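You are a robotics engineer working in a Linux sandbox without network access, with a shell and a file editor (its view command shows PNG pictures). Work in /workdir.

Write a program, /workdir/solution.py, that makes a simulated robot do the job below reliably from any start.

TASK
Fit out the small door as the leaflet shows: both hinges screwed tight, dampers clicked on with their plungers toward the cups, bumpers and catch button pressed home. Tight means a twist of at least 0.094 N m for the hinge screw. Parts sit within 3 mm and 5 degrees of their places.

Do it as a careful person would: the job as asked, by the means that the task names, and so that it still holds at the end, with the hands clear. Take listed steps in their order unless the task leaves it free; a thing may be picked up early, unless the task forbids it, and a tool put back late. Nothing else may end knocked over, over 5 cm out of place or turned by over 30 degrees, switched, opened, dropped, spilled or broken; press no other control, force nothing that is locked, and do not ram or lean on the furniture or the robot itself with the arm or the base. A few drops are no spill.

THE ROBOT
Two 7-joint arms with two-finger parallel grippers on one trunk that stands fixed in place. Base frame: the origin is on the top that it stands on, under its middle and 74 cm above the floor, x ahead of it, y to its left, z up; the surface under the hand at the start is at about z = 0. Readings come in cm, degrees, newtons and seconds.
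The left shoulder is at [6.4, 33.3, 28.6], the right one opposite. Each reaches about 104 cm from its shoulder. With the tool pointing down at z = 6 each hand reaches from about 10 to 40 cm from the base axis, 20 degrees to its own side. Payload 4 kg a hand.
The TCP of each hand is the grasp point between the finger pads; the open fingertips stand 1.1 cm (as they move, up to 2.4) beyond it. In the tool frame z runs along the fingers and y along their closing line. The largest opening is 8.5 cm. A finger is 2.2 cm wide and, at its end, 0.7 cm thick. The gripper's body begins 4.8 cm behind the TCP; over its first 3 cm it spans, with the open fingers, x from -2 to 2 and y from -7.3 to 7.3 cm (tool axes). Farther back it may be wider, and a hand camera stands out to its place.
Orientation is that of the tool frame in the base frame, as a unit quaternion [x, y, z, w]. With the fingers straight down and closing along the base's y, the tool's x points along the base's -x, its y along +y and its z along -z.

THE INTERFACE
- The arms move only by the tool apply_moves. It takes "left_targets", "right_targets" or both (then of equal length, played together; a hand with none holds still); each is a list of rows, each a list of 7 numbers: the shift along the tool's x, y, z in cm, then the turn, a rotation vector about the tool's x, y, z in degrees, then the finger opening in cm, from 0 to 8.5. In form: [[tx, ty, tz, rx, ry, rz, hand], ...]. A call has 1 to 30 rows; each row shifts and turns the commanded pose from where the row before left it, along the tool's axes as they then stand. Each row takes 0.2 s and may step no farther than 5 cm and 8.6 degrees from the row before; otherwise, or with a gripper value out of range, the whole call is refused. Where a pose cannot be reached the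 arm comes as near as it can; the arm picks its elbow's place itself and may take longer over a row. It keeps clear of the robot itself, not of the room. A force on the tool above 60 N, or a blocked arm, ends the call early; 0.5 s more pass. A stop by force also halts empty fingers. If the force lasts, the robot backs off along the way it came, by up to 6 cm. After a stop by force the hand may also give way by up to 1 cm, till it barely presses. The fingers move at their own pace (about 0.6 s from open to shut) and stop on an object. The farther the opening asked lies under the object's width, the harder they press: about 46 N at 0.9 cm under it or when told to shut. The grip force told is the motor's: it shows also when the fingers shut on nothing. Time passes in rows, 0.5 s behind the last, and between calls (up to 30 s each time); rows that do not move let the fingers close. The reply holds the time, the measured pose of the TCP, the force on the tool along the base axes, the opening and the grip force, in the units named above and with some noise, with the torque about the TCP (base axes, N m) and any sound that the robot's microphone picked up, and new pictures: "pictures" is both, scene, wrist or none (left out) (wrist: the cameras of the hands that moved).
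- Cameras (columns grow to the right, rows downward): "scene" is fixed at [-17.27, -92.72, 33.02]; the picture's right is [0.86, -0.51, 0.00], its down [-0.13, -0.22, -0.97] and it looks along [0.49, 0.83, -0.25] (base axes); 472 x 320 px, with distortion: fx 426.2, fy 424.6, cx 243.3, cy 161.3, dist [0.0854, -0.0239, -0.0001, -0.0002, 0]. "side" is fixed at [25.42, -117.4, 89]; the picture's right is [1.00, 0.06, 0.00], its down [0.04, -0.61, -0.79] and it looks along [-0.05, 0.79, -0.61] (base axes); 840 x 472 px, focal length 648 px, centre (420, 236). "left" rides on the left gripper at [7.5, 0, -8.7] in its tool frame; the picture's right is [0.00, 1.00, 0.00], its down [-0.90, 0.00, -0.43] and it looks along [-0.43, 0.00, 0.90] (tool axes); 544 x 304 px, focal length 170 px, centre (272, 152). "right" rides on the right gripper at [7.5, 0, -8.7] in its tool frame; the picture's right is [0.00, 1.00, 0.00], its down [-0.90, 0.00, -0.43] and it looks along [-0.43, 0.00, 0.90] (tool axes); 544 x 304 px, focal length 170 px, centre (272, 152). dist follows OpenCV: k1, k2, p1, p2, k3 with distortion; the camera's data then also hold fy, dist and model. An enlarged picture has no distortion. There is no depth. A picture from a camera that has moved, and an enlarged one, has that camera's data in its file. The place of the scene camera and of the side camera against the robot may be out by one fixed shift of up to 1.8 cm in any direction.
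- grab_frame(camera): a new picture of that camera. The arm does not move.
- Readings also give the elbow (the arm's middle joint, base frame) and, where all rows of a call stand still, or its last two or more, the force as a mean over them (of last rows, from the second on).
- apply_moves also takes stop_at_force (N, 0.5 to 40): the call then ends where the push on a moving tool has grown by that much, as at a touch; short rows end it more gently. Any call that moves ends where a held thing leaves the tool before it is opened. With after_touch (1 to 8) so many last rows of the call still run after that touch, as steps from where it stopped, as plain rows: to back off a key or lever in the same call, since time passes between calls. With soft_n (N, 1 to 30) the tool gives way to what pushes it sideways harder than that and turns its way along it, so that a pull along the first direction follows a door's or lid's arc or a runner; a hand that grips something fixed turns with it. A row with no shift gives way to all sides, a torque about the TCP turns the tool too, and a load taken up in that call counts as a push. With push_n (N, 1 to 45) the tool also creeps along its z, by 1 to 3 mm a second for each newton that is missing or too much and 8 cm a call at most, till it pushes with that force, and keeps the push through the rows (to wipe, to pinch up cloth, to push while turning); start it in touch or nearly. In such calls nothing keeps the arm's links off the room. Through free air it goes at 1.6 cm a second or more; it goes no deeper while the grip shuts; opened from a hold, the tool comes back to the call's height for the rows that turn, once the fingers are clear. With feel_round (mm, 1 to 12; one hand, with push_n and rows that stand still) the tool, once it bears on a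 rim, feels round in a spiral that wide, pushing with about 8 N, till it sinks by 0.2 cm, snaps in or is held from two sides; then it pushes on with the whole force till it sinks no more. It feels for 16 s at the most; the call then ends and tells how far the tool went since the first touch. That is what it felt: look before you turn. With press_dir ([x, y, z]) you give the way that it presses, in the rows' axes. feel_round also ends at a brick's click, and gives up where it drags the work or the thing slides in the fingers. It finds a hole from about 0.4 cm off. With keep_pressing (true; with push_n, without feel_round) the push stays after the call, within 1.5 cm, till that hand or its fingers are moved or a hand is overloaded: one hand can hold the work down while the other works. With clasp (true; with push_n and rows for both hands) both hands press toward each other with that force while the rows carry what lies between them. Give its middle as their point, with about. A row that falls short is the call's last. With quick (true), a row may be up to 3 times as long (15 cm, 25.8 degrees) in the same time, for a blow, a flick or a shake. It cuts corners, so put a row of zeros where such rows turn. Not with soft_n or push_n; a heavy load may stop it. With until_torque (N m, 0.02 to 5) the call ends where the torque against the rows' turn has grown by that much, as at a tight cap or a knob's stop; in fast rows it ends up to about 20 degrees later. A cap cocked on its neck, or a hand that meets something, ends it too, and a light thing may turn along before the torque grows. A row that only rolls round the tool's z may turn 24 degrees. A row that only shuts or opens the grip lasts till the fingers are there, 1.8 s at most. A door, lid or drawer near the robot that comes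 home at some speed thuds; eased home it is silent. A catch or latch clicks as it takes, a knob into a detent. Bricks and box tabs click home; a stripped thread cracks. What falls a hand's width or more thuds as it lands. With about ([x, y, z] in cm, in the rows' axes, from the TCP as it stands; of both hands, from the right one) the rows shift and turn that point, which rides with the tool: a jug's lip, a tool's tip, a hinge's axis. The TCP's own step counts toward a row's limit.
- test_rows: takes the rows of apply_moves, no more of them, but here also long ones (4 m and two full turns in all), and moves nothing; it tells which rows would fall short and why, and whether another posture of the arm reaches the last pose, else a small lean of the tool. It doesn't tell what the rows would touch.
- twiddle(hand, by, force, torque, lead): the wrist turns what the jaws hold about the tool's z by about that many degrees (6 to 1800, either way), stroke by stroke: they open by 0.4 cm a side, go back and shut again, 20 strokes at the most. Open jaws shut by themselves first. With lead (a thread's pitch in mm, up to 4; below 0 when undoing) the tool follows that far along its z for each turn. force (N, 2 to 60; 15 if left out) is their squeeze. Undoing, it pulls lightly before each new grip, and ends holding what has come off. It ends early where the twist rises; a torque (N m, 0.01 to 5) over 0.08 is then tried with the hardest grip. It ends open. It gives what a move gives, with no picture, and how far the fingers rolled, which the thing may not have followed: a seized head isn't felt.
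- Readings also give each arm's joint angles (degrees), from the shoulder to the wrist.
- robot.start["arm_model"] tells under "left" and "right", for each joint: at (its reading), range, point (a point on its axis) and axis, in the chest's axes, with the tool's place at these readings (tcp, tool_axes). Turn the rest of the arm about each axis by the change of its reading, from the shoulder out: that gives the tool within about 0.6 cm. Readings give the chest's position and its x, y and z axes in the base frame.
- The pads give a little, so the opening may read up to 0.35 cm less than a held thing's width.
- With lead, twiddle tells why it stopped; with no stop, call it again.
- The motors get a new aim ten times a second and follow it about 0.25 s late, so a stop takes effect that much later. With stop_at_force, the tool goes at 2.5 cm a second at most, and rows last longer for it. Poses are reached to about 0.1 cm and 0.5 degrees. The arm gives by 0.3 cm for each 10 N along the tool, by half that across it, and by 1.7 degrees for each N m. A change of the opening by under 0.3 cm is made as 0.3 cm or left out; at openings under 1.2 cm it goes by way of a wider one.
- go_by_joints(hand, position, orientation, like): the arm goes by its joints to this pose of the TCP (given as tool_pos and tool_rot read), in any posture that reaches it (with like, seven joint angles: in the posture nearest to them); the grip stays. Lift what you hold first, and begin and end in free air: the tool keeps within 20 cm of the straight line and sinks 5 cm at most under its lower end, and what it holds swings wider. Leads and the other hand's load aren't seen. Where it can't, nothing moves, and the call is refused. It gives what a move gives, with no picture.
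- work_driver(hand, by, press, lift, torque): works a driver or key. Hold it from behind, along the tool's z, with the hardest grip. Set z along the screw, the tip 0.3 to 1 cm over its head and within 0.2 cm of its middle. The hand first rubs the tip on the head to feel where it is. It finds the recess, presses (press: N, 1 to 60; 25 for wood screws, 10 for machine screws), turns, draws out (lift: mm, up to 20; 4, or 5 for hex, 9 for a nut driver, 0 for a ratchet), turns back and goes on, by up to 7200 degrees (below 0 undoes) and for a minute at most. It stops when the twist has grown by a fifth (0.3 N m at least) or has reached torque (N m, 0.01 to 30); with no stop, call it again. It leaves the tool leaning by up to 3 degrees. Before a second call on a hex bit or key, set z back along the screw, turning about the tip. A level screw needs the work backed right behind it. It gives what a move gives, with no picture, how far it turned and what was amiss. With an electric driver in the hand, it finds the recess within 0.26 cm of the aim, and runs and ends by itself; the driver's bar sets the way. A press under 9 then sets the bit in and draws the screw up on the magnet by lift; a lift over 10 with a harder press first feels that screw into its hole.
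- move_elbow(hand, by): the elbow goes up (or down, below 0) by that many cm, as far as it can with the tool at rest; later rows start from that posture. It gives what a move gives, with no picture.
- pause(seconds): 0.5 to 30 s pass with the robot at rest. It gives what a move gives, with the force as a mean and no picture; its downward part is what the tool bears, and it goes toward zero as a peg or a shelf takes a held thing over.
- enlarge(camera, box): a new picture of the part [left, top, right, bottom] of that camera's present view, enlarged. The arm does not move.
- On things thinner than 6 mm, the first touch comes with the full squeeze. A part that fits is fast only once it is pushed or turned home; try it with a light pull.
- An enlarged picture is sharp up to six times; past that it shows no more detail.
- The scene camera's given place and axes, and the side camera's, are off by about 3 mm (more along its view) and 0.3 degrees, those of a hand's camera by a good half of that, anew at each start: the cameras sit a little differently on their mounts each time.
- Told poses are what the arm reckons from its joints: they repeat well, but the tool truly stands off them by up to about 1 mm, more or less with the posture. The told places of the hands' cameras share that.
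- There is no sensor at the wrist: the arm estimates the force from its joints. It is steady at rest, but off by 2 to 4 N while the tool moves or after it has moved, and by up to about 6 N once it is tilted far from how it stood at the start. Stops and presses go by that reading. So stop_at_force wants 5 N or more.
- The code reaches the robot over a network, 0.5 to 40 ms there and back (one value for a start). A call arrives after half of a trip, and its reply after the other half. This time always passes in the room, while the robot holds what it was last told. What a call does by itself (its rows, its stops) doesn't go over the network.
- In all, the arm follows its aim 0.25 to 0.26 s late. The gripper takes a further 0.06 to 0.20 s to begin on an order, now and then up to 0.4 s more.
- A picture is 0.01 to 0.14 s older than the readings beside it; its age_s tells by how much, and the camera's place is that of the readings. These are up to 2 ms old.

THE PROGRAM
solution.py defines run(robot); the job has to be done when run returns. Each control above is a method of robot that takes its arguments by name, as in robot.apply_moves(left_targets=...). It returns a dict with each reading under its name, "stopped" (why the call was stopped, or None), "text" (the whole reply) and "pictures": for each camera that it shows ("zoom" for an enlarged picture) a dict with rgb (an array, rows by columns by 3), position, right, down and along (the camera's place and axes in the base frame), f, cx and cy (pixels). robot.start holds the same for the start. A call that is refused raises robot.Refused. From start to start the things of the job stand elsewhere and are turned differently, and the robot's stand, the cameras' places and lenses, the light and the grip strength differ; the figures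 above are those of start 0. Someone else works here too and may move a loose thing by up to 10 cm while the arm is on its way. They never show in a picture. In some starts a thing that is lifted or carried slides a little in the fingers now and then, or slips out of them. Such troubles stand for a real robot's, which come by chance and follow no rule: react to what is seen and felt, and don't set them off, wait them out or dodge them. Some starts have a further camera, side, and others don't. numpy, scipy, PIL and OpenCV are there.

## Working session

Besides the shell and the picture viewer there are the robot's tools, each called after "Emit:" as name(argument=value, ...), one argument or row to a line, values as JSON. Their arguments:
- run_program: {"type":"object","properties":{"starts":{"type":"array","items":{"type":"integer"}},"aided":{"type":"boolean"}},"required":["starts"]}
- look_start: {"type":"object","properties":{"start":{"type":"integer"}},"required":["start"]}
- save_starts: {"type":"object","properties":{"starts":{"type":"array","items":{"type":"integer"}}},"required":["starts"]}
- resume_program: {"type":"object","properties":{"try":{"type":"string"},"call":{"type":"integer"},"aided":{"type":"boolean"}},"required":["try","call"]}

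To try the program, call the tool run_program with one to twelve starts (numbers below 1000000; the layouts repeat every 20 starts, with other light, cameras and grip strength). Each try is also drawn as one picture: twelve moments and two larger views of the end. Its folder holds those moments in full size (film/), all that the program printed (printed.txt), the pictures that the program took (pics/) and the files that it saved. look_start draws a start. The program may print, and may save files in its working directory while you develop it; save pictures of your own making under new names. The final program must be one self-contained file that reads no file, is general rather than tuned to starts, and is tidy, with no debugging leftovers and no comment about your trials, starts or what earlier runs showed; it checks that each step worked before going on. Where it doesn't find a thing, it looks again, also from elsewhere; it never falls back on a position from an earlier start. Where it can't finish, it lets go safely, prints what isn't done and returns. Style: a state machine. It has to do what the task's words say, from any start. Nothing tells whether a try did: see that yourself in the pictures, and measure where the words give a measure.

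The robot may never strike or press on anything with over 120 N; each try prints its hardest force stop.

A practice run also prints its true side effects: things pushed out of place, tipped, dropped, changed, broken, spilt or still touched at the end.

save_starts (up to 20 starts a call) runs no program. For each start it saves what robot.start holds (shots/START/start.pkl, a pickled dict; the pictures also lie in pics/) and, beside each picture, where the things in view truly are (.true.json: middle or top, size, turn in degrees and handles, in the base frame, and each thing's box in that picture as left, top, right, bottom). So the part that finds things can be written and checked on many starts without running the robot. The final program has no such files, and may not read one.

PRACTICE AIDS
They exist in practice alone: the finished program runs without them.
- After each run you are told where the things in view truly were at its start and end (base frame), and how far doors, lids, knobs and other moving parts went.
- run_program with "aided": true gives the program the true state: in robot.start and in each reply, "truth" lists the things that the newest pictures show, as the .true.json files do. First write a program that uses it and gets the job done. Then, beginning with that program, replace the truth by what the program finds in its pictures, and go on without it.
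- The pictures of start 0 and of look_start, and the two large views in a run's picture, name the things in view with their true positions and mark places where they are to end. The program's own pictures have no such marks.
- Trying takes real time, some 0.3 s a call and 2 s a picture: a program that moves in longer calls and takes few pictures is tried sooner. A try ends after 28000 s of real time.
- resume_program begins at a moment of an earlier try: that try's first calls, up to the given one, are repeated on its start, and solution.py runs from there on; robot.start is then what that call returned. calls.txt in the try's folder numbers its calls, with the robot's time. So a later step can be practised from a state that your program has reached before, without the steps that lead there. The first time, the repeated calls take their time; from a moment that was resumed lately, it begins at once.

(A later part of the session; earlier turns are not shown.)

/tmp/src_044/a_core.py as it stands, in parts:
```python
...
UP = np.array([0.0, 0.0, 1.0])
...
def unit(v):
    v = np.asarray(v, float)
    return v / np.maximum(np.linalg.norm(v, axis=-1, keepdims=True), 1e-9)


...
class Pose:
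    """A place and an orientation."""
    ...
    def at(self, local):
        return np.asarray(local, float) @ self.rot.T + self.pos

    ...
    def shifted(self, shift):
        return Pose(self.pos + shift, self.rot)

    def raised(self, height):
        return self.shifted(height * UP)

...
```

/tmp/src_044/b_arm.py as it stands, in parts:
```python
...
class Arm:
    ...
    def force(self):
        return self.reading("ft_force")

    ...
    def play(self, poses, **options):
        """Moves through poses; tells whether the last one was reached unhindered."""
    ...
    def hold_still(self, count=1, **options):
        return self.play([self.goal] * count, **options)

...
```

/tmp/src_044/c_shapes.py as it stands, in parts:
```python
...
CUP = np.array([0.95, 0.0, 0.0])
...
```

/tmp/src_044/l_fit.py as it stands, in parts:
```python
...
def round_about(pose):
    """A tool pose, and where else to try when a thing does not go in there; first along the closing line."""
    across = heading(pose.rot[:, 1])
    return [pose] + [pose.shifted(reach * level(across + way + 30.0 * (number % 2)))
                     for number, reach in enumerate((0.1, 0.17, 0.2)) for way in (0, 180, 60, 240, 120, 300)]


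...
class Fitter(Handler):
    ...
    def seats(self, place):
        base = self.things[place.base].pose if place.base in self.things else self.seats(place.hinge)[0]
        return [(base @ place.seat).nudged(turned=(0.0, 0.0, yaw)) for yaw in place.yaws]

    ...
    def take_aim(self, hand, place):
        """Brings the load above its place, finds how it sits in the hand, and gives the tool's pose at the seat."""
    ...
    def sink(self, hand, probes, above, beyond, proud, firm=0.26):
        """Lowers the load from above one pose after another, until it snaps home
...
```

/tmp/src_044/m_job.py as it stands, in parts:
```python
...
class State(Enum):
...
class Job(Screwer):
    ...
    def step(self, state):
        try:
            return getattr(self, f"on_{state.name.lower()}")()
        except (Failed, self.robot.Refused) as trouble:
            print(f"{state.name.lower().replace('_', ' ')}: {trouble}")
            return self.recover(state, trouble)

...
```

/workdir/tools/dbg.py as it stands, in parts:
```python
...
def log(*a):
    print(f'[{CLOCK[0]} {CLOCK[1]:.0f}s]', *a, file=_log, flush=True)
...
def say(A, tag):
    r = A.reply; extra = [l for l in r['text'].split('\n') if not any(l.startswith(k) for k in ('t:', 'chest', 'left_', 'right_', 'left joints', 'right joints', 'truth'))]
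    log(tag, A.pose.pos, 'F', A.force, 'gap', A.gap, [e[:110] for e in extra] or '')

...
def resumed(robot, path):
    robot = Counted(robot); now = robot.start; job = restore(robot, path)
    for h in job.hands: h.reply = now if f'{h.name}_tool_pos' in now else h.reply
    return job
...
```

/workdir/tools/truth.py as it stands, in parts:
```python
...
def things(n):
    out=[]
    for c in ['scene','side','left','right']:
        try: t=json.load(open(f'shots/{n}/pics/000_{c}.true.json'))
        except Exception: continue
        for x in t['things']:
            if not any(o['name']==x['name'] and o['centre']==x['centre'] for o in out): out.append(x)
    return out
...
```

```bash
cd /workdir && grep -l "feel_round" tools/*.py runs/*/solution.py 2>/dev/null | tr '\n' ' '; ls runs/010_* | head -0; grep -rhi "felt round\|feel.*round\|spiral\|gave up\|held from" runs/*/log.txt runs/*/printed.txt 2>/dev/null | cut -c1-230 | head -12; ls tools; cat src/d_eye.py | sed -n '/^class Eye/,$p'
```

```text
tools/e9.py runs/007_start17/solution.py runs/014_start17/solution.py felt t=57.1 [40.51 -9.8   4.46] F [ 0.7 -1.2  1.6] gap 1.8 ['the right tool went since the first touch: [-0.31, 0.2, -0.84]', 'stopped in row 3 (right hand): it sank and bears again, or is held from two sides; the commanded pose i
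stopped in row 3 (right hand): it sank and bears again, or is held from two sides; the commanded pose is now the measured one
ba.py
base.py
dbg.py
e1.py
e10.py
e11.py
e12.py
e13.py
e14.py
e15.py
e16.py
e17.py
e18.py
e19.py
e2.py
e3.py
e4.py
e5.py
e6.py
e7.py
e8.py
e9.py
ed.py
grid.py
lg
lq
lv.py
meas.py
mk
mock.py
off.py
res.py
resume.txt
rs
sm
truth.py
undef.py
class Eye:
    """A hand's camera, with the error of its mount and its colour cast once they are known."""

    SIZE = np.array([544.0, 304.0])

    def __init__(self, arm):
        self.arm = arm
        self.focal = arm.robot.start["pictures"][arm.name]["f"]
        self.mount, self.white = Pose(np.zeros(3)), np.zeros(2, np.float32)

    @staticmethod
    def station(point, distance, rot, above=15.0):
        """The tool pose that sees a point from a distance, so many degrees above the picture's middle."""
        ray = rot @ CAMERA.rot @ rot_x(above)[:, 2]
        return Pose(np.asarray(point) - distance * ray - rot @ CAMERA.pos, rot)

    def look(self, points, margin=0.0, density=0.0):
        """A view enlarged to hold some points and a margin; it is pieced together where it takes
        several pictures to give so many pixels to a cm."""
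        local = (self.arm.pose @ CAMERA @ self.mount).local(np.atleast_2d(points))
        depth = np.maximum(local[:, 2:], 1.0)
        pixels = self.SIZE / 2 + self.focal * local[:, :2] / depth
        low = np.clip((pixels - self.focal * margin / depth).min(0), 0, self.SIZE - 2)
        high = np.clip((pixels + self.focal * margin / depth).max(0), low + 1, self.SIZE)
        zoom = np.clip(max(np.min(self.SIZE / (high - low)), density * np.median(depth) / self.focal), 1.01, 6.0)
        tiles = np.clip(np.ceil((high - low) * zoom / self.SIZE - 0.1), 1, np.floor(zoom)).astype(int)
        tile = self.SIZE / zoom
        low = np.clip((low + high - tiles * tile) / 2, 0, self.SIZE - tiles * tile)
        first, rows = None, []
        for row in range(tiles[1]):
            rows.append([])
            for column in range(tiles[0]):
                corner = low + tile * (column, row)
                box = [float(v) for v in (*corner, *np.minimum(corner + tile, self.SIZE))]
                picture = self.arm.robot.enlarge(camera=self.arm.name, box=box)["pictures"]["zoom"]
                first = first or picture
                scale = first["f"] / picture["f"]
                shift = [first[k] - scale * picture[k] for k in ("cx", "cy")] - self.SIZE * (column, row)
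                warp = np.column_stack([scale * np.eye(2), shift])
                rows[-1].append(cv2.warpAffine(np.float32(picture["rgb"]), warp, (544, 304),
                                               borderMode=cv2.BORDER_REPLICATE))
        return View({**first, "rgb": piece_together([piece_together(row, 1) for row in rows], 0)},
                    self.mount, self.white, self.arm.gap, self.arm.load)
```

```bash
cd /workdir && cat > tools/load.py <<'EOF'
def load(robot):
    now = robot.start; best = (9e9, None, 0)
    for line in open('/workdir/tools/resume.txt'):
        d, more = line.split()
        for row in open(f'/workdir/runs/{d}/ck.txt'):
            v = row.split(); x = np.array(v[1:], float)
            e = np.linalg.norm(x[1:] - np.r_[now['left_tool_pos'], now['right_tool_pos']]) + 0.3 * abs(x[0] - now['t'])
            best = min(best, (e, f'/workdir/runs/{d}/ck_{v[0]}.pkl', int(more)))
    job = resumed(robot, best[1]); log('RESUME', best); job.more = best[2]
    return job
def truths():
    return '; '.join(f"{t['name'][:10]} {t['centre']} {t['yaw']} {t.get('tilt')}" for t in TRUTH if 'size' in t and any(k in t['name'] for k in ('small door', 'soft-close')))
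EOF
cat > tools/e20.py <<'EOF'
def run(robot):
    job = load(robot)
    state = State.CHOOSE
    while state is not State.FIT: state = job.step(state)
    hand, place = job.holder, job.place
    def pull(tag):
        out = []
        base = hand.pose.pos[2]
        for k in range(9):
            hand.play([hand.goal.raised(0.1)]); out.append(f'{100*(hand.pose.pos[2]-base):.0f}/{100*(hand.goal.pos[2]-base):.0f};{hand.force[2]:.0f}')
        log('X pull', tag, ' '.join(out))
    def show(pose, t, r):
        d = hand.pose.pos - pose.pos; f = hand.force
        return f'({100*d@t:.0f},{100*d@r:.0f},{100*d[2]:.0f};{f@t:.0f},{f@r:.0f},{f[2]:.0f})'
    for k, method in enumerate(['sweep', 'sweep', 'round', 'round', 'sweep', 'round', 'sweep0', 'round', 'sweep0']):
        try:
            aim_ = job.take_aim(hand, place); log('X', k, method, truths())
            hinge = job.things[place.base].pose
            r = unit((hinge.at(CUP) - job.seats(place)[0].pos) * (1, 1, 0)); t = np.cross(UP, r)
            squaring = (job.seats(place.hinge)[0] @ place.seat).pos - job.seats(place)[0].pos
            pose = job.sink(hand, round_about(aim_), 0.75, 0.0, 0.13)
            log('X in', show(aim_, t, r), 'squaring', squaring @ t, squaring @ r)
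            side = 1 if k % 2 else -1
            start = pose.shifted(squaring + side * 0.25 * t)
            hand.line(Pose(np.r_[start.pos[:2], aim_.pos[2] + 0.08], start.rot), 0.05)
            if method.startswith('sweep'):
                depth = 0.15 if method == 'sweep' else 0.05
                out = []
                for s in np.linspace(0, 0.5, 11):
                    hand.play([start.shifted(-side * s * t).raised(-depth)]); out.append(show(aim_, t, r))
                log('X sweep', ' '.join(out))
            else:
                hand.hold_still(8, push_n=8.0, feel_round=4, press_dir=(-UP @ hand.goal.rot).tolist()); say(hand, 'X round'); log('X at', show(aim_, t, r))
            pull(method)
            hand.line(hand.goal.raised(1.5), 0.3)
        except Failed as e:
            log('X failed', e); break
    log('X end', truths())
EOF
echo "043_start1013 1
044_start1015 1" > tools/resume.txt; tools/mk tools/load.py tools/e20.py; head -12 runs/043_start1013/ck.txt | cut -c1-30; grep -n "^30[6-9]\|^31[01]" runs/043_start1013/calls.txt | cut -c1-100
```

```text
0062 103.2 26.02 56.01 32.97 2
0106 177.0 23.55 31.86 15.26 2
0189 274.7 26.05 56.05 32.99 2
0206 294.8 31.29 35.89 7.48 26
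0248 329.5 21.64 14.66 7.02 26
0263 344.0 31.25 27.53 7.48 26
0307 379.8 20.53 -2.36 7.21 26
0322 394.3 18.4 -16.13 7.03 26
0348 423.2 25.95 55.98 32.99 2
0421 482.0 25.31 17.07 7.39 26
0437 497.3 18.42 -20.5 7.01 26
0618 634.9 24.98 11.7 7.31 26.
306:306 379.8 s pause
307:307 379.8 s enlarge
308:308 381.1 s test_rows
309:309 381.1 s test_rows
310:310 382.7 s apply_moves
311:311 382.8 s test_rows
```

Emit:
resume_program(
  try="043_start1013",
  call=307,
  aided=true,
)

```text
start 1013: the program ran to its end; ended at 594 s after 254 calls; force stops 0; side effects: none; picture: runs/045_start1013/film.png
truly, at the start (base frame, cm): small door middle [32.6, 5.6, 1.0], turned -93.0 degrees; soft-close hinge middle [31.2, 36.0, 2.4], turned -89.0 degrees; soft-close hinge middle [31.3, 27.6, 2.4], turned -89.0 degrees; clip-on damper middle [21.1, 35.9, 3.7], turned -89.0 degrees; clip-on damper middle [21.3, 27.5, 3.7], turned -89.0 degrees; hinge screw middle [18.5, -16.5, 2.3], turned -90.0 degrees; hinge screw middle [18.5, -20.5, 2.3], turned -90.0 degrees; hinge screw middle [18.6, -36.1, 0.3], turned -110.0 degrees; hinge screw middle [13.1, -27.9, 0.3], turned -48.0 degrees; push-in bumper middle [23.8, -17.5, 2.3], turned -90.0 degrees; push-in bumper middle [23.8, -22.5, 2.3], turned -90.0 degrees; catch button middle [15.8, -13.1, 0.6], turned -45.0 degrees; electric cross screwdriver middle [37.0, -22.0, 15.9], turned -99.0 degrees; way bar (green end pushed in: it drives in; red: o middle [36.6, -21.9, 10.8], slid to 0.5 (shut -0.5, open 0.5); cross screwdriver middle [35.8, -30.4, 10.1], turned -99.0 degrees; electric cross screwdriver shaft middle [37.1, -21.9, 5.5], turned to 0.0 degrees (shut 0.0, open 360.0)
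truly, at the end (base frame, cm): small door middle [36.7, 3.0, 1.0], turned -90.0 degrees; soft-close hinge middle [25.1, 11.6, 2.1], turned -91.0 degrees; soft-close hinge middle [25.1, -5.6, 2.1], turned -88.0 degrees; clip-on damper middle [21.2, 35.9, 3.7], turned -89.0 degrees; clip-on damper middle [21.3, 27.5, 3.7], turned -89.0 degrees; hinge screw middle [28.6, 13.9, 2.7], turned 173.0 degrees; hinge screw middle [18.5, -20.5, 2.3], turned -90.0 degrees; hinge screw middle [18.6, -36.1, 0.3], turned -110.0 degrees; hinge screw middle [13.1, -27.9, 0.3], turned -48.0 degrees; push-in bumper middle [23.8, -17.5, 2.3], turned -90.0 degrees; push-in bumper middle [23.8, -22.5, 2.3], turned -90.0 degrees; catch button middle [15.8, -13.1, 0.6], turned -45.0 degrees; hinge board middle [27.6, 31.7, 1.7], turned -89.0 degrees; door leaflet middle [57.9, 7.4, 13.3], turned -90.0 degrees; cross screwdriver middle [35.8, -30.4, 10.1], turned -99.0 degrees; way bar (green end pushed in: it drives in; red: o middle [36.6, -21.9, 10.8], slid to 0.5 (shut -0.5, open 0.5)
truly, parts that move: way bar (green end pushed in: it drives in; red: o slides from -5 (shut) to 5 (open) mm: 5 at the start, 5 to 5 on the way, 5 at the end; electric cross screwdriver shaft turns from 0 (shut) to 360 (open) degrees: 0 at the start, 0 to 0 on the way, 0 at the end
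```

```bash
cd /workdir && d=$(ls -d runs/045_*); grep " X \|RESUME\|held\|seated" $d/log.txt | sed 's/^\[[0-9]* [0-9]*s\]//; s/= fit_seated_hinge.*->/seen/; s/soft-close/h/g; s/small door/door/' | cut -c1-330
```

```text
 RESUME (np.float64(0.03162277660168003), '/workdir/runs/043_start1013/ck_0307.pkl', 1)
  seen ([24.83 14.36  2.15]y177.4t0.0 0.43)
  = held (v0346) shift [-0.11  0.03 -0.02] turn [3.17 1.   0.01] score 0.63
 X 0 sweep door [32.6, 5.6, 1.0] -93.0 0; h [21.4, 14.7, 2.1] -93.0 3; h [20.5, -2.3, 2.1] -93.0 3
 X in (6,-12,6;-0,-2,2) squaring -0.01784027842715606 -0.052359542230070735
 X sweep (-10,-10,-7;1,-2,1) (-10,-10,-7;1,-2,1) (-10,-10,-7;1,-2,2) (-9,-11,-8;-0,-1,4) (-9,-11,-8;-2,-1,4) (-9,-11,-8;-2,-1,3) (-8,-11,-8;-4,-0,5) (-8,-11,-9;-4,-1,5) (-8,-13,-9;-4,-1,5) (-6,-14,-9;-5,0,5) (-3,-13,-10;-6,-1,5)
 X pull sweep 0/5;2 3/15;-0 17/25;3 33/35;1 45/45;1 56/55;-0 66/65;1 74/75;2 85/85;2
  seen ([25.   14.3   2.15]y176.4t0.0 0.37)
  = held (v0430) shift [-0.04  0.01 -0.03] turn [-0.7   0.37  0.01] score 0.66
 X 1 sweep door [32.7, 5.5, 1.0] -93.0 0; h [21.5, 14.7, 2.1] -94.0 4; h [20.6, -2.3, 2.1] -93.0 3
 X in (3,-11,1;-0,0,1) squaring -0.06332805897158539 -0.05165845984405574
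 X sweep (19,-15,-12;-3,-5,2) (19,-14,-12;-3,-3,2) (18,-14,-12;-2,-3,2) (18,-14,-13;0,-5,2) (17,-13,-13;0,-5,0) (9,-9,-13;0,-6,1) (9,-9,-14;0,-4,2) (1,-9,-16;1,-3,2) (1,-9,-16;1,-3,2) (-6,-6,-16;2,-4,2) (-6,-6,-16;2,-4,2)
 X pull sweep 1/11;-1 7/21;-3 26/31;-5 29/41;-6 42/51;-4 47/61;-4 64/71;-4 69/81;-6 74/91;-6
  seen ([25.49 14.82  2.15]y172.8t0.0 0.13)
  seen ([25.81 14.62  2.15]y169.4t0.0 0.14)
  seen ([27.68 14.35  2.15]y170.4t0.0 0.37)
  = held (v0530) shift [-0.09 -0.   -0.05] turn [-0.63 -4.86 -0.02] score 0.63
 X 2 round door [34.7, 5.1, 1.0] -97.0 0; h [24.3, 15.1, 2.1] -101.0 4; h [22.1, -1.9, 2.1] -97.0 3
 X in (-15,3,3;-1,1,1) squaring -0.15260230528208482 -0.04799503202522202
 X round [27.91 17.13  5.14] F [ 4.7 -2.4 12.4] gap 0.89 ['the left tool went since the first touch: [0.02, -0.07, -0.11]']
 X at (-40,4,-26;5,-0,12)
 X pull round 0/10;8 2/20;8 3/30;6 3/40;3 3/50;0 4/60;-4 22/70;-3 27/80;-4 43/90;-5
    stopped apply_moves stopped in row 1 (left hand): the held thing left the tool; the commanded pose is now the measured one
   HELD left [30.06 16.85  7.5 ] -> [31.8 16.3  7.9] at [33.11 15.97  7.96] [1.35 1.65] stopped in row 1 (left hand): the held thing left the tool; the commanded pose is now the measured one [  4.4  29.5 -33.2 126.3  25.3  31.5  73.1] [-2.   3.7  1.5]
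 X failed the screw slipped out of the fingers
 X end door [36.7, 3.0, 1.0] -90.0 0; h [25.1, 11.6, 2.1] -91.0 4; h [25.1, -5.6, 2.1] -88.0 4
```

```bash
cd /workdir && wc -l src/*.py && cat tools/mk && cat tools/e18.py && cat tools/dbg.py
```

```text
   149 src/a_core.py
   235 src/b_arm.py
   185 src/c_shapes.py
   169 src/d_eye.py
    96 src/e_door.py
   149 src/f_fit.py
   137 src/g_find.py
   148 src/h_pegs.py
   228 src/h_things.py
   298 src/i_room.py
   110 src/j_survey.py
    99 src/j_track.py
   248 src/k_handle.py
   252 src/l_fit.py
    86 src/l_screw.py
   205 src/m_job.py
  2794 total
#!/bin/sh
cd /workdir; cat src/[a-z]_*.py tools/dbg.py "$@" > solution.py; python3 -m pyflakes solution.py 2>/dev/null | grep -v "imported but\|redefinition" | head; python3 -c "import ast;ast.parse(open('/workdir/solution.py').read())"
def run(robot):
    STOP[0] = lambda job, state: TROUBLES[0] >= 12
    Job(Counted(robot)).run()


import pickle, time, io, os, traceback
np.set_printoptions(precision=2, suppress=True, linewidth=170)
_log = open('log.txt','w')
def log(*a):
    print(f'[{CLOCK[0]} {CLOCK[1]:.0f}s]', *a, file=_log, flush=True)
CLOCK = [0, 0.0]; TRUTH = []; LAST = [None]
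class Counted:
    def __init__(s, robot): s._r, s.start, s.Refused = robot, robot.start, robot.Refused; LAST[0] = robot.start
    def __getattr__(s, name):
        def call(**k):
            try: r = getattr(s._r, name)(**k)
            except s._r.Refused as e:
                log('  REFUSED', name, str(e)[:160]); raise
            CLOCK[0] += 1; CLOCK[1] = r.get('t', CLOCK[1]) or CLOCK[1]
            if 'left_tool_pos' in r: LAST[0] = r
            if r.get('truth'): TRUTH[:] = r['truth']
            if r.get('stopped'): log('   stopped', name, r['stopped'])
            for l in r['text'].split('\n'):
                if l.startswith('heard'): log('  ', l)
            return r
        return call
def save(name, pic):
    cv2.imwrite(name+'.png', pic['rgb'][..., ::-1])
def fixed_zoom(robot, cam, P, k, name):
    pic = robot.start['pictures'].get(cam) or robot.grab_frame(camera=cam)['pictures'][cam]
    H, W = pic['rgb'].shape[:2]
    d = np.asarray(P, float) - pic['position']; z = d @ pic['along']
    u, v = pic['cx'] + pic['f']*(d @ pic['right'])/z, pic['cy'] + pic['f']*(d @ pic['down'])/z
    w, h = W/k, H/k
    l = float(np.clip(u-w/2, 0, W-w)); t = float(np.clip(v-h/2, 0, H-h))
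    save(name, robot.enlarge(camera=cam, box=[l, t, l+w, t+h])['pictures']['zoom'])
def keep(name, view):
    cv2.imwrite(name+'.png', np.clip(view.rgb[..., ::-1]+0.5,0,255).astype(np.uint8)); pickle.dump({k: v for k, v in view.__dict__.items() if k in ('f','centre','gap','white')} | dict(told=(view.told.pos, view.told.rot), camera=(view.camera.pos, view.camera.rot), tool=(view.tool.pos, view.tool.rot), load=view.load and (_names()[id(view.load.solid)], view.load.pose.pos, view.load.pose.rot)), open(name+'.pkl', 'wb'))
def say(A, tag):
    r = A.reply; extra = [l for l in r['text'].split('\n') if not any(l.startswith(k) for k in ('t:', 'chest', 'left_', 'right_', 'left joints', 'right joints', 'truth'))]
    log(tag, A.pose.pos, 'F', A.force, 'gap', A.gap, [e[:110] for e in extra] or '')

# checkpoints: constants and classes are stored by name
_G = globals()
def _names():
    return {id(v): k for k, v in _G.items() if isinstance(v, (Solid, Peg, type)) and getattr(v, '__module__', '') == _G['__name__']} | {id(getattr(p, a)): f'{n}.{a}' for n, p in (('SCREW', SCREW), ('BUMPER', BUMPER), ('BUTTON', BUTTON)) for a in ('solid', 'cap')}
def checkpoint(B, name):
    names = _names()
    class P(pickle.Pickler):
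        def persistent_id(s, o): return 'robot' if isinstance(o, Counted) else names.get(id(o))
        def reducer_override(s, o):
            if isinstance(o, State): return (getattr, (State, o.name))
            if type(o).__module__ == _G['__name__'] and not isinstance(o, type): return (object.__new__, (type(o),), o.__dict__)
            return NotImplemented
    for h in B.hands: h.reply = {k: v for k, v in h.reply.items() if k != 'pictures'}
    with open(f'ck_{name}.pkl', 'wb') as f: P(f).dump((B, list(CLOCK)))
    with open('ck.txt', 'a') as f: print(name, CLOCK[1], *LAST[0]['left_tool_pos'], *LAST[0]['right_tool_pos'], file=f)
def restore(robot, path):
    class U(pickle.Unpickler):
        def persistent_load(s, k): return robot if k == 'robot' else eval(k, _G)
    B, CLOCK[:] = U(open(path, 'rb')).load()
    return B

_wr = Arm.rehearse
def _would(self, poses):
    t = _wr(self, poses) if self.robot else ''
    if 'short' in t: log('  SHORT', self.goal.pos, '->', poses[-1].pos, *lean_and_yaw(poses[-1].rot), self.joints, len(poses), t[:200])
    return t
Arm.rehearse = _would
_wt = Hand.way_to
def _way(self, goal, loose=False):
    t=time.process_time(); p=_wt(self, goal, loose); t=time.process_time()-t
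    if p is None or t>1.5: log('  way', self.name, self.goal.pos, '->', goal.pos, lean_and_yaw(goal.rot)[0], round(lean_and_yaw(goal.rot)[1]), p and len(p), f'{t:.1f}s')
    return p
Hand.way_to = _way
_pl = Arm.play
def _play(self, poses, **o):
    g0 = self.goal
    ok = _pl(self, poses, **o)
    if not ok and not o: log('  HELD', self.name, g0.pos, '->', poses[-1].pos, 'at', self.pose.pos, np.array(self.off(poses[-1])), self.reply['stopped'], self.joints, self.force)
    return ok
Arm.play = _play
_lk = Eye.look
def _look(self, *a, **k):
    v = _lk(self, *a, **k); v.name = f'v{CLOCK[0]:04d}'; keep(v.name, v); return v
Eye.look = _look

def _short(x):
    if isinstance(x, Pose): return f'{x.pos}y{x.yaw:.1f}t{np.linalg.norm(swing(UP, x.rot[:,2])):.1f}'
    if isinstance(x, (float, np.floating)): return f'{x:.2f}'
    if isinstance(x, (tuple, list)): return "" if len(x) > 4 and isinstance(x[0], Body) else "(" + " ".join(_short(y) for y in x) + ")"
    if isinstance(x, Part): return f'{x.name}{x.tilt:.0f}@{_short(x.pose)}'
    if isinstance(x, Loose): return f'{x.name}@{_short(x.pose)}'
    if isinstance(x, Hand): return x.name
    if isinstance(x, Place): return x.label
    if isinstance(x, View): return getattr(x, 'name', 'view')
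    if isinstance(x, Grasp): return f"{'FPM'[x.use]}w{x.width:.1f}c{x.cost:.1f}"
    if isinstance(x, (np.ndarray, bool, np.bool_, int, str, type(None))): return str(x)
    return '.'
def trace(owner, name, args=True, pre=False):
    f = owner[name] if isinstance(owner, dict) else getattr(owner, name)
    def g(*a, **k):
        shown = _short(a[0 if isinstance(owner, dict) or owner is Arm or issubclass(owner, Loose) else 1:]) if args else ''
        if pre: log(' >', name, shown)
        r = f(*a, **k)
        if not pre: log(' =', name, shown, '->', _short(r))
        return r
    if isinstance(owner, dict): owner[name] = g
    else: setattr(owner, name, g)
def true_near(p, reach=4.0):
    t = [t for t in TRUTH if 'size' in t and np.linalg.norm(np.array(t['centre']) - p) < reach and 'door' not in t['name']]
    return '; '.join(f"{x['name'][:9]} {x['centre']} {x['yaw']} {x['tilt']}" for x in t)
for _c in (Large, Part, Driver): trace(_c, 'refit')
for _n in ('fit_seated_hinge', 'fit_offered', 'fit_standing', 'fit_door', 'identify_small', 'identify_large'): trace(_G, _n)
trace(Arm, 'press')
_fh = fit_held
def fit_held(solid, grasp, view, spread, touch):
    tool, score = _fh(solid, grasp, view, spread, touch); views = [view]
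    a, b = grasp.tool.inverse(), tool.inverse()
    log(' = held', _short(views), 'shift', b.at(grasp.point) - a.at(grasp.point), 'turn', to_vector(b.rot @ a.rot.T), f'score {score:.2f}')
    pickle.dump(dict(solid=_names()[id(solid)], tool=(grasp.tool.pos, grasp.tool.rot), point=grasp.point, views=[v.name for v in views], spread=spread, touch=touch and (touch.pos, touch.rot), out=(tool.pos, tool.rot)), open(f'held{CLOCK[0]:04d}.pkl', 'wb'))
    return tool, score
_pk = Handler.pick
def _pick(self, hand, thing, grasp):
    p = thing.pose @ grasp.tool
    log(' > pick', _short((hand, thing, grasp)), 'lean', lean_and_yaw(p.rot)[0].round(), 'yaw', round(lean_and_yaw(p.rot)[1]), 'spare', hand.access([p], grasp.opening, thing.ground, [thing]))
    _pk(self, hand, thing, grasp); log('   lifted gap', hand.gap)
Handler.pick = _pick
_fl = Arm.feel; STEPS = []
def _feel(self, pose, beyond, *a, **k):
    STEPS.clear(); r = _fl(self, pose, beyond, *a, **k)
    log('   feel', self.name, pose.pos, '->', _short(r), '| ' + ' '.join(STEPS[-5:]))
    return r
Arm.feel = _feel
_pl2 = Arm.play
def _play2(self, poses, **o):
    ok = _pl2(self, poses, **o); e = (self.pose.pos - poses[-1].pos) * 100
    STEPS.append(f'({e[0]:.0f},{e[1]:.0f},{e[2]:.0f};{self.force[2]:.0f})')
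    if o.get('push_n'): log('   push', o['push_n'], self.pose.pos, self.force)
    return ok
Arm.play = _play2
_gr = Arm.grip
def _grip(self, opening):
    g = _gr(self, opening)
    if opening == 0: log('   grip', self.name, g, self.force)
    return g
Arm.grip = _grip
_st = Job.step
STOP = [lambda job, state: False]
def _step(self, state):
    if state is State.CHOOSE: checkpoint(self, f'{CLOCK[0]:04d}')
    else: log('STATE', state.name, self.place and self.place.label, f'cpu {time.process_time():.0f}')
    if STOP[0](self, state): return State.END
    return _st(self, state)
Job.step = _step
_rc = Job.recover
def _recover(self, state, trouble):
    log('TROUBLE', trouble); return _rc(self, state, trouble)
Job.recover = _recover
def resumed(robot, path):
    robot = Counted(robot); now = robot.start; job = restore(robot, path)
    for h in job.hands: h.reply = now if f'{h.name}_tool_pos' in now else h.reply
    return job
trace(_G, 'find_bit')
_tk = Arm.take
def _take(self, reply):
    r = _tk(self, reply)
    if 'turned' in reply['text'] or 'twist' in reply['text'] or 'recess' in reply['text']: say(self, '   driver')
    return r
Arm.take = _take
LAB = []
TROUBLES = [0]
_rc2 = Job.recover
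def _recover2(self, state, trouble):
    TROUBLES[0] += 1; return _rc2(self, state, trouble)
Job.recover = _recover2
trace(Arm, 'tug')
trace(Fitter, 'sink', args=False)

trace(Screwer, 'tap_driver'); trace(Fitter, 'dropped_in'); trace(Handler, 'nudge', pre=True)
```

```bash
cd /workdir && cat src/l_fit.py
```

```text
# ----------------------------------------------------------------------------- fitting things to the door

class Place:
    """Where a thing goes: a seat on the door or on the hinge of another place, the marks there
    that the camera aims by, and the step from the seat to a face that the thing can be tapped on."""

    def __init__(self, name, number, hinge, seat, marks, tap, peg=None):
        self.name, self.label, self.hinge, self.seat, self.tap, self.peg = name, f"{name} {number}", hinge, seat, tap, peg
        self.key, self.base = f"fitted {self.label}", hinge.key if hinge else "door"
        self.marks, self.yaws = np.atleast_2d(marks), range(0, 360, 20 if peg else 360)

    def above(self, height):
        """The place for a tool that works so high above the seat, and may be turned any way."""
        twin = copy(self)
        twin.seat, twin.yaws = self.seat.raised(height), range(0, 360, 20)
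        return twin


def leaflet_places():
    """The places in the leaflet's order. A small part's seat is where its tip is level with the door's face."""
    def in_door(peg, number, hole):
        return Place(peg.name, number, None, Pose(hole + peg.tip * UP), hole, (0.0, -1.9, 0.0), peg)

    hinges = [Place("hinge", k + 1, None, Pose(HINGE_SEATS[k] + FLANGE * UP, rot_z(-90.0)),
                    SCREW_HOLES[2 * k:2 * k + 2], (0.0, 5.0, 1.13)) for k in range(2)]
    screws = [Place("screw", 2 * k + j + 1, hinges[k], Pose(hole + (SCREW.tip - FLANGE) * UP),
                    [hole, hole, -hole, CUP], (-3.5, 0.0, 0.0), SCREW) for k in range(2) for j, hole in enumerate(FLANGE_HOLES)]
    dampers = [Place("damper", k + 1, hinges[k], Pose((4.9, 0.0, 2.87), rot_z(180.0)),
                     [*FLANGE_HOLES, (7.2, 0.0, ARM_TOP)], (0.0, 0.96, 0.64)) for k in range(2)]
    bumpers = [in_door(BUMPER, k + 1, hole) for k, hole in enumerate(BUMPER_HOLES)]
    return hinges + screws + dampers + bumpers + [in_door(BUTTON, 1, BUTTON_HOLE)]


PRESSES = (15.0, 25.0, 35.0, 45.0)
ASKEW = 9.0               # the most that a loose hinge may be turned in its cup
PEG_DEPTH = 0.9           # how far a bumper or button goes into its hole
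CLICK = 0.15              # how far above its home a push fit begins to hold


def round_about(pose):
    """A tool pose, and where else to try when a thing does not go in there; first along the closing line."""
    across = heading(pose.rot[:, 1])
    return [pose] + [pose.shifted(reach * level(across + way + 30.0 * (number % 2)))
                     for number, reach in enumerate((0.1, 0.17, 0.2)) for way in (0, 180, 60, 240, 120, 300)]


def side_to_side(pose):
    """A tool pose, and others to either side of it along the closing line."""
    return [pose.shifted(reach * level(heading(pose.rot[:, 1]))) for reach in (0.0, 0.12, -0.12, 0.24, -0.24, 0.36, -0.36,
                                                                               0.06, -0.06, 0.18, -0.18)]


class Fitter(Handler):
    """Fits what a hand holds to its place."""

    def __init__(self, robot):
        super().__init__(robot)
        self.fast = set()       # the labels of the places where the thing is screwed tight or snapped home

    def seats(self, place):
        base = self.things[place.base].pose if place.base in self.things else self.seats(place.hinge)[0]
        return [(base @ place.seat).nudged(turned=(0.0, 0.0, yaw)) for yaw in place.yaws]

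    def in_the_way(self, place):
        """The loose things that lie too near a place to be left there."""
        solid = place.peg.solid if place.peg else DAMPER if place.hinge else HINGE
        filled = boxes_of([Body(solid, self.seats(place)[0])])
        return [thing for thing in self.room.loose if thing.name != place.name and gaps(boxes_of([thing]), filled, 3.0).min() < 2.3]

    def bring(self, hand, place, grasp, step):
        """Takes the hand to a step off a place, in the axes of its base. Gives the function that tells the tool's pose at the seat."""
        base = self.things[place.base]
        for _, pose in self.seatings(self.use(hand), grasp, self.seats(place), DOOR_TOP)[:8]:
            if hand.travel(pose.shifted(base.pose.rot @ step)):
                hand.check_load()
                seat = base.pose.inverse() @ pose @ grasp.tool.inverse()
                return lambda: base.pose @ seat @ grasp.tool
        raise Stuck(f"the {hand.name} hand can't get to the place of {place.label}")

    def tap(self, hand, place, seated):
        """Feels for the face beside a place. Gives a tool pose at which the load's lowest point is at height 0."""
        pose = seated().shifted(self.things[place.base].pose.rot @ place.tap)
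        face = (pose @ hand.load.pose).at(hand.held.whole.corners)[:, 2].min()
        hand.go(pose.raised(1.8))
        hand.line(pose.raised(0.7), 0.3, stop_at_force=8.0)
        if hand.feel(pose, 0.8) is None:
            raise Failed(f"the {hand.held.name} does not stand out of the fingers")
        touch = hand.touch.raised(-face)
        hand.move(hand.goal.raised(1.5))
        return touch

    def locate(self, place, view):
        """Corrects where the door is by a close view of a place on it; tells whether the view shows that place."""
        base, door = self.things[place.base], self.things["door"].pose
        if base.solid is HINGE:
            pose, score = fit_seated_hinge(view, base.pose, [body for body in self.room.fittings if body is not base])
            square = score > CLEAR and abs(wrap(pose.yaw - self.seats(place.hinge)[0].yaw)) < ASKEW
            if square:
                self.place_door(door.shifted(pose.at(CUP) - base.pose.at(CUP)))
                base.pose = pose
            return square
        marks = door.at(place.marks)
        holes = np.vstack([find_holes(view, DOOR_TOP, marks.mean(0), 4.5, cap) for cap in (255.0, 130.0, 85.0, 55.0)])
        ours, theirs = pair_up(marks, holes, 1.0)
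        if len(ours) == len(marks):
            change = fit_flat(marks, holes[theirs])
            turned = abs(change.yaw) > 0.8
            self.place_door(change @ door if turned else door.shifted(holes[theirs].mean(0) - marks.mean(0)))
        return len(ours) == len(marks)

    def sight(self, hand, place, seated, heights):
        """Looks at a place past the load, and finds the door anew if the place is not there."""
        for attempt in range(3):
            marks = self.things[place.base].pose.at(place.marks)
            around = np.vstack([ring(*mark, 0.8, 8)[0] for mark in marks])
            hand.peek(seated(), around, np.array(heights) + 1.5 * attempt)
            shown = [around, hand.goal.at(hand.load.pose.at(hand.held.whole.middles))]
            view = hand.look(np.vstack(shown), 1.1, 40.0)
            hand.check_load()
            if self.locate(place, view):
                return view
            if attempt == 1:
                self.find_door_again(hand)
        screws = self.room.named("fitted screw")
        if place.hinge and all(np.linalg.norm(screw.pose.pos - marks.mean(0)) > 8.0 for screw in screws):
            raise self.missed(place.hinge, "has moved in its cup")
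        raise Failed(f"the place of {place.label} is not to be seen")

    def show(self, hand):
        """A view of the load against the door's plain face."""
        door, tip = self.things["door"].pose, hand.load.pose.at(hand.held.whole.middles[0])
        spots = [door.at((x, y, 0.0)) for x, y in product((0.0, -6.0, 6.0), (1.0, 4.0))]
        spots.sort(key=lambda spot: any(np.linalg.norm(spot - other.pose.pos) < 5.0 for other in self.room.loose))
        for spot, rot in product(spots, (aim(lean_and_yaw(hand.goal.rot)[1]), hand.goal.rot)):
            pose = Pose(spot - rot @ (tip + 12.0 * unit(tip - CAMERA.pos)), rot)
            if hand.kin.reaches([pose])[0] and hand.spare([pose], None, hand.load)[0] > 0.5 and hand.travel(pose):
                break
        view = hand.look(hand.goal.at(hand.load.pose.at(hand.held.whole.corners)), 1.4)
        hand.check_load()
        return view

    def take_aim(self, hand, place):
        """Brings the load above its place, finds how it sits in the hand, and gives the tool's pose at the seat."""
        seated = self.bring(hand, place, hand.grasp, place.tap + 2.5 * UP)
        for _ in range(3):
            self.sight(hand, place, seated, (2.5, 4.0, 6.0) if place.name == "hinge" else (1.3, 2.2, 3.5))
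            touch = self.tap(hand, place, seated)
            tool, score = fit_held(hand.held.whole, hand.grasp, self.show(hand), hand.held.play, touch)
            if score < (FAINT if place.peg else CLEAR):
                raise Failed(f"the {hand.held.name} does not sit in the hand as it should")
            turned = np.linalg.norm(to_vector(tool.rot.T @ hand.grasp.tool.rot))
            hand.grasp.tool = tool
            if turned < 6.0:
                break
        hand.go(seated().raised(2.6 if place.name == "hinge" else 1.8))
        return seated()

    def sink(self, hand, probes, above, beyond, proud, firm=0.26):
        """Lowers the load from above one pose after another, until it snaps home
        or stops less than so proud of the pose. Gives the pose at which it did."""
        hand.snapped = False
        for probe in probes:
            hand.move(probe.raised(above))
            short = hand.feel(probe, beyond, firm=firm)
            hand.check_load()
            if short is None or short < proud or hand.snapped:
                return probe
            hand.move(hand.goal.raised(max(probe.pos[2] + above - hand.goal.pos[2], 0.2)))
        raise Failed(f"the {hand.held.name} does not go in")

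    def note(self, place, solid, height=0.0):
        """Takes note of a thing at its place."""
        body = self.things[place.key] = Body(solid, self.seats(place)[0].raised(height))
        return body

    def missed(self, place, how):
        """Takes note that a thing is not at its place after all, and gives the trouble to raise."""
        body = self.things.pop(place.key)
        return Lost(Loose(place.name, body.solid, body.pose, DOOR_TOP), body.pose.at(body.solid.middles[0]), how)

    def fit_hinge(self, hand, place):
        self.sink(hand, round_about(self.take_aim(hand, place)), 1.6, 0.3, 0.6, 0.45)
        self.let_go(hand)
        hinge = self.note(place, HINGE)
        view = hand.look(hinge.pose.at(HINGE.corners), 0.5, 35.0)
        pose, score = fit_seated_hinge(view, hinge.pose, [])
        if score < CLEAR or np.linalg.norm(pose.pos - hinge.pose.pos) > 0.4 or abs(wrap(pose.yaw - hinge.pose.yaw)) > ASKEW / 2:
            raise self.missed(place, "does not sit in its cup")
        hinge.pose = pose

    def fit_screw(self, hand, place):
        """Sets a screw through the flange into the hole below, till its thread holds it against a tug.
        Where the hinge has turned in its cup, the stem draws it square."""
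        pose = self.sink(hand, round_about(self.take_aim(hand, place)), 0.75, 0.45, 0.13)
        squaring = (self.seats(place.hinge)[0] @ place.seat).pos - self.seats(place)[0].pos
        probes = round_about(pose.shifted(squaring))[:8]
        while not hand.tug():
            if not probes:
                raise Failed("the screw does not take hold")
            self.sink(hand, round_about(pose), 0.6, 0.45, 0.13)
            pose = probes.pop(0)
            hand.line(Pose(np.r_[pose.pos[:2], hand.goal.pos[2]], pose.rot), 0.1)
            hand.feel(pose, 0.45, step=0.1)
        hand.feel(pose, 0.45, step=0.1)
        self.let_go(hand)
        self.note(place, SCREW.solid)

    def fit_damper(self, hand, place):
        """Sets a damper astride its hinge's arm."""
        self.sink(hand, side_to_side(self.take_aim(hand, place)), 1.1, 0.0, 0.33)
        self.let_go(hand)
        self.note(place, DAMPER, CLICK)

    def fit_peg(self, hand, place):
        """Sets a bumper or button in its hole."""
        self.sink(hand, round_about(self.take_aim(hand, place).raised(-0.6)), 1.05, 0.0, 0.3)
        self.let_go(hand)
        body = self.note(place, place.peg.solid, CLICK - PEG_DEPTH)
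        if fit_standing(place.peg, body.pose, hand.look(body.pose.pos, 2.2))[1] < FAINT:
            raise self.missed(place, "does not stand in its hole")

    def dropped_in(self, place):
        """Looks whether a small part that was lost stands in the hole of a place, and takes note of it if so."""
        height = 0.0 if place.hinge else CLICK - PEG_DEPTH
        view = self.closer(self.seats(place)[0].pos, 21.0, 5.0, 25.0)
        if view and place.hinge:
            self.locate(place, view)
        there = view and fit_standing(place.peg, self.seats(place)[0].raised(height), view)[1] > 2.0 * FAINT
        return there and self.note(place, place.peg.solid, height)

    def press_home(self, place):
        """Presses a damper, bumper or button home with the shut fingertips. One that does not snap counts as loose again."""
        top = place.above((place.peg.top - PEG_DEPTH if place.peg else 0.0) + 0.6)
        ways = [(cost + 0.2 * pitch, hand, tips) for pitch in (0.0, 15.0, 30.0) for hand in self.hands
                for tips in [Grasp(aim(0.0, pitch), np.zeros(3), PAD * np.sign(pitch), 0.0, 0.0, 0.0)]
                for cost, _ in self.seatings(hand, tips, self.seats(top), DOOR_TOP) or [(99.0, None)]]
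        _, hand, tips = min(ways, key=lambda way: way[0])
        hand.grip(0.0)
        home = self.bring(hand, top, tips, 1.5 * UP)().raised(-0.6)
        hand.move(home.raised(1.0))
        hand.snapped = False
        if hand.feel(home, 0.3) is None:
            hand.move(home.raised(2.5))
            raise self.missed(place, "is not at its place")
        hand.press(PRESSES)
        hand.move(hand.goal.raised(2.5))
        if not hand.snapped:
            pose = self.things.pop(place.key).pose
            self.room.loose.append(Part(place.peg, pose, 0.0, DOOR_TOP) if place.peg else Damper(pose, self.room))
            raise Failed(f"{place.label} does not snap home")
```

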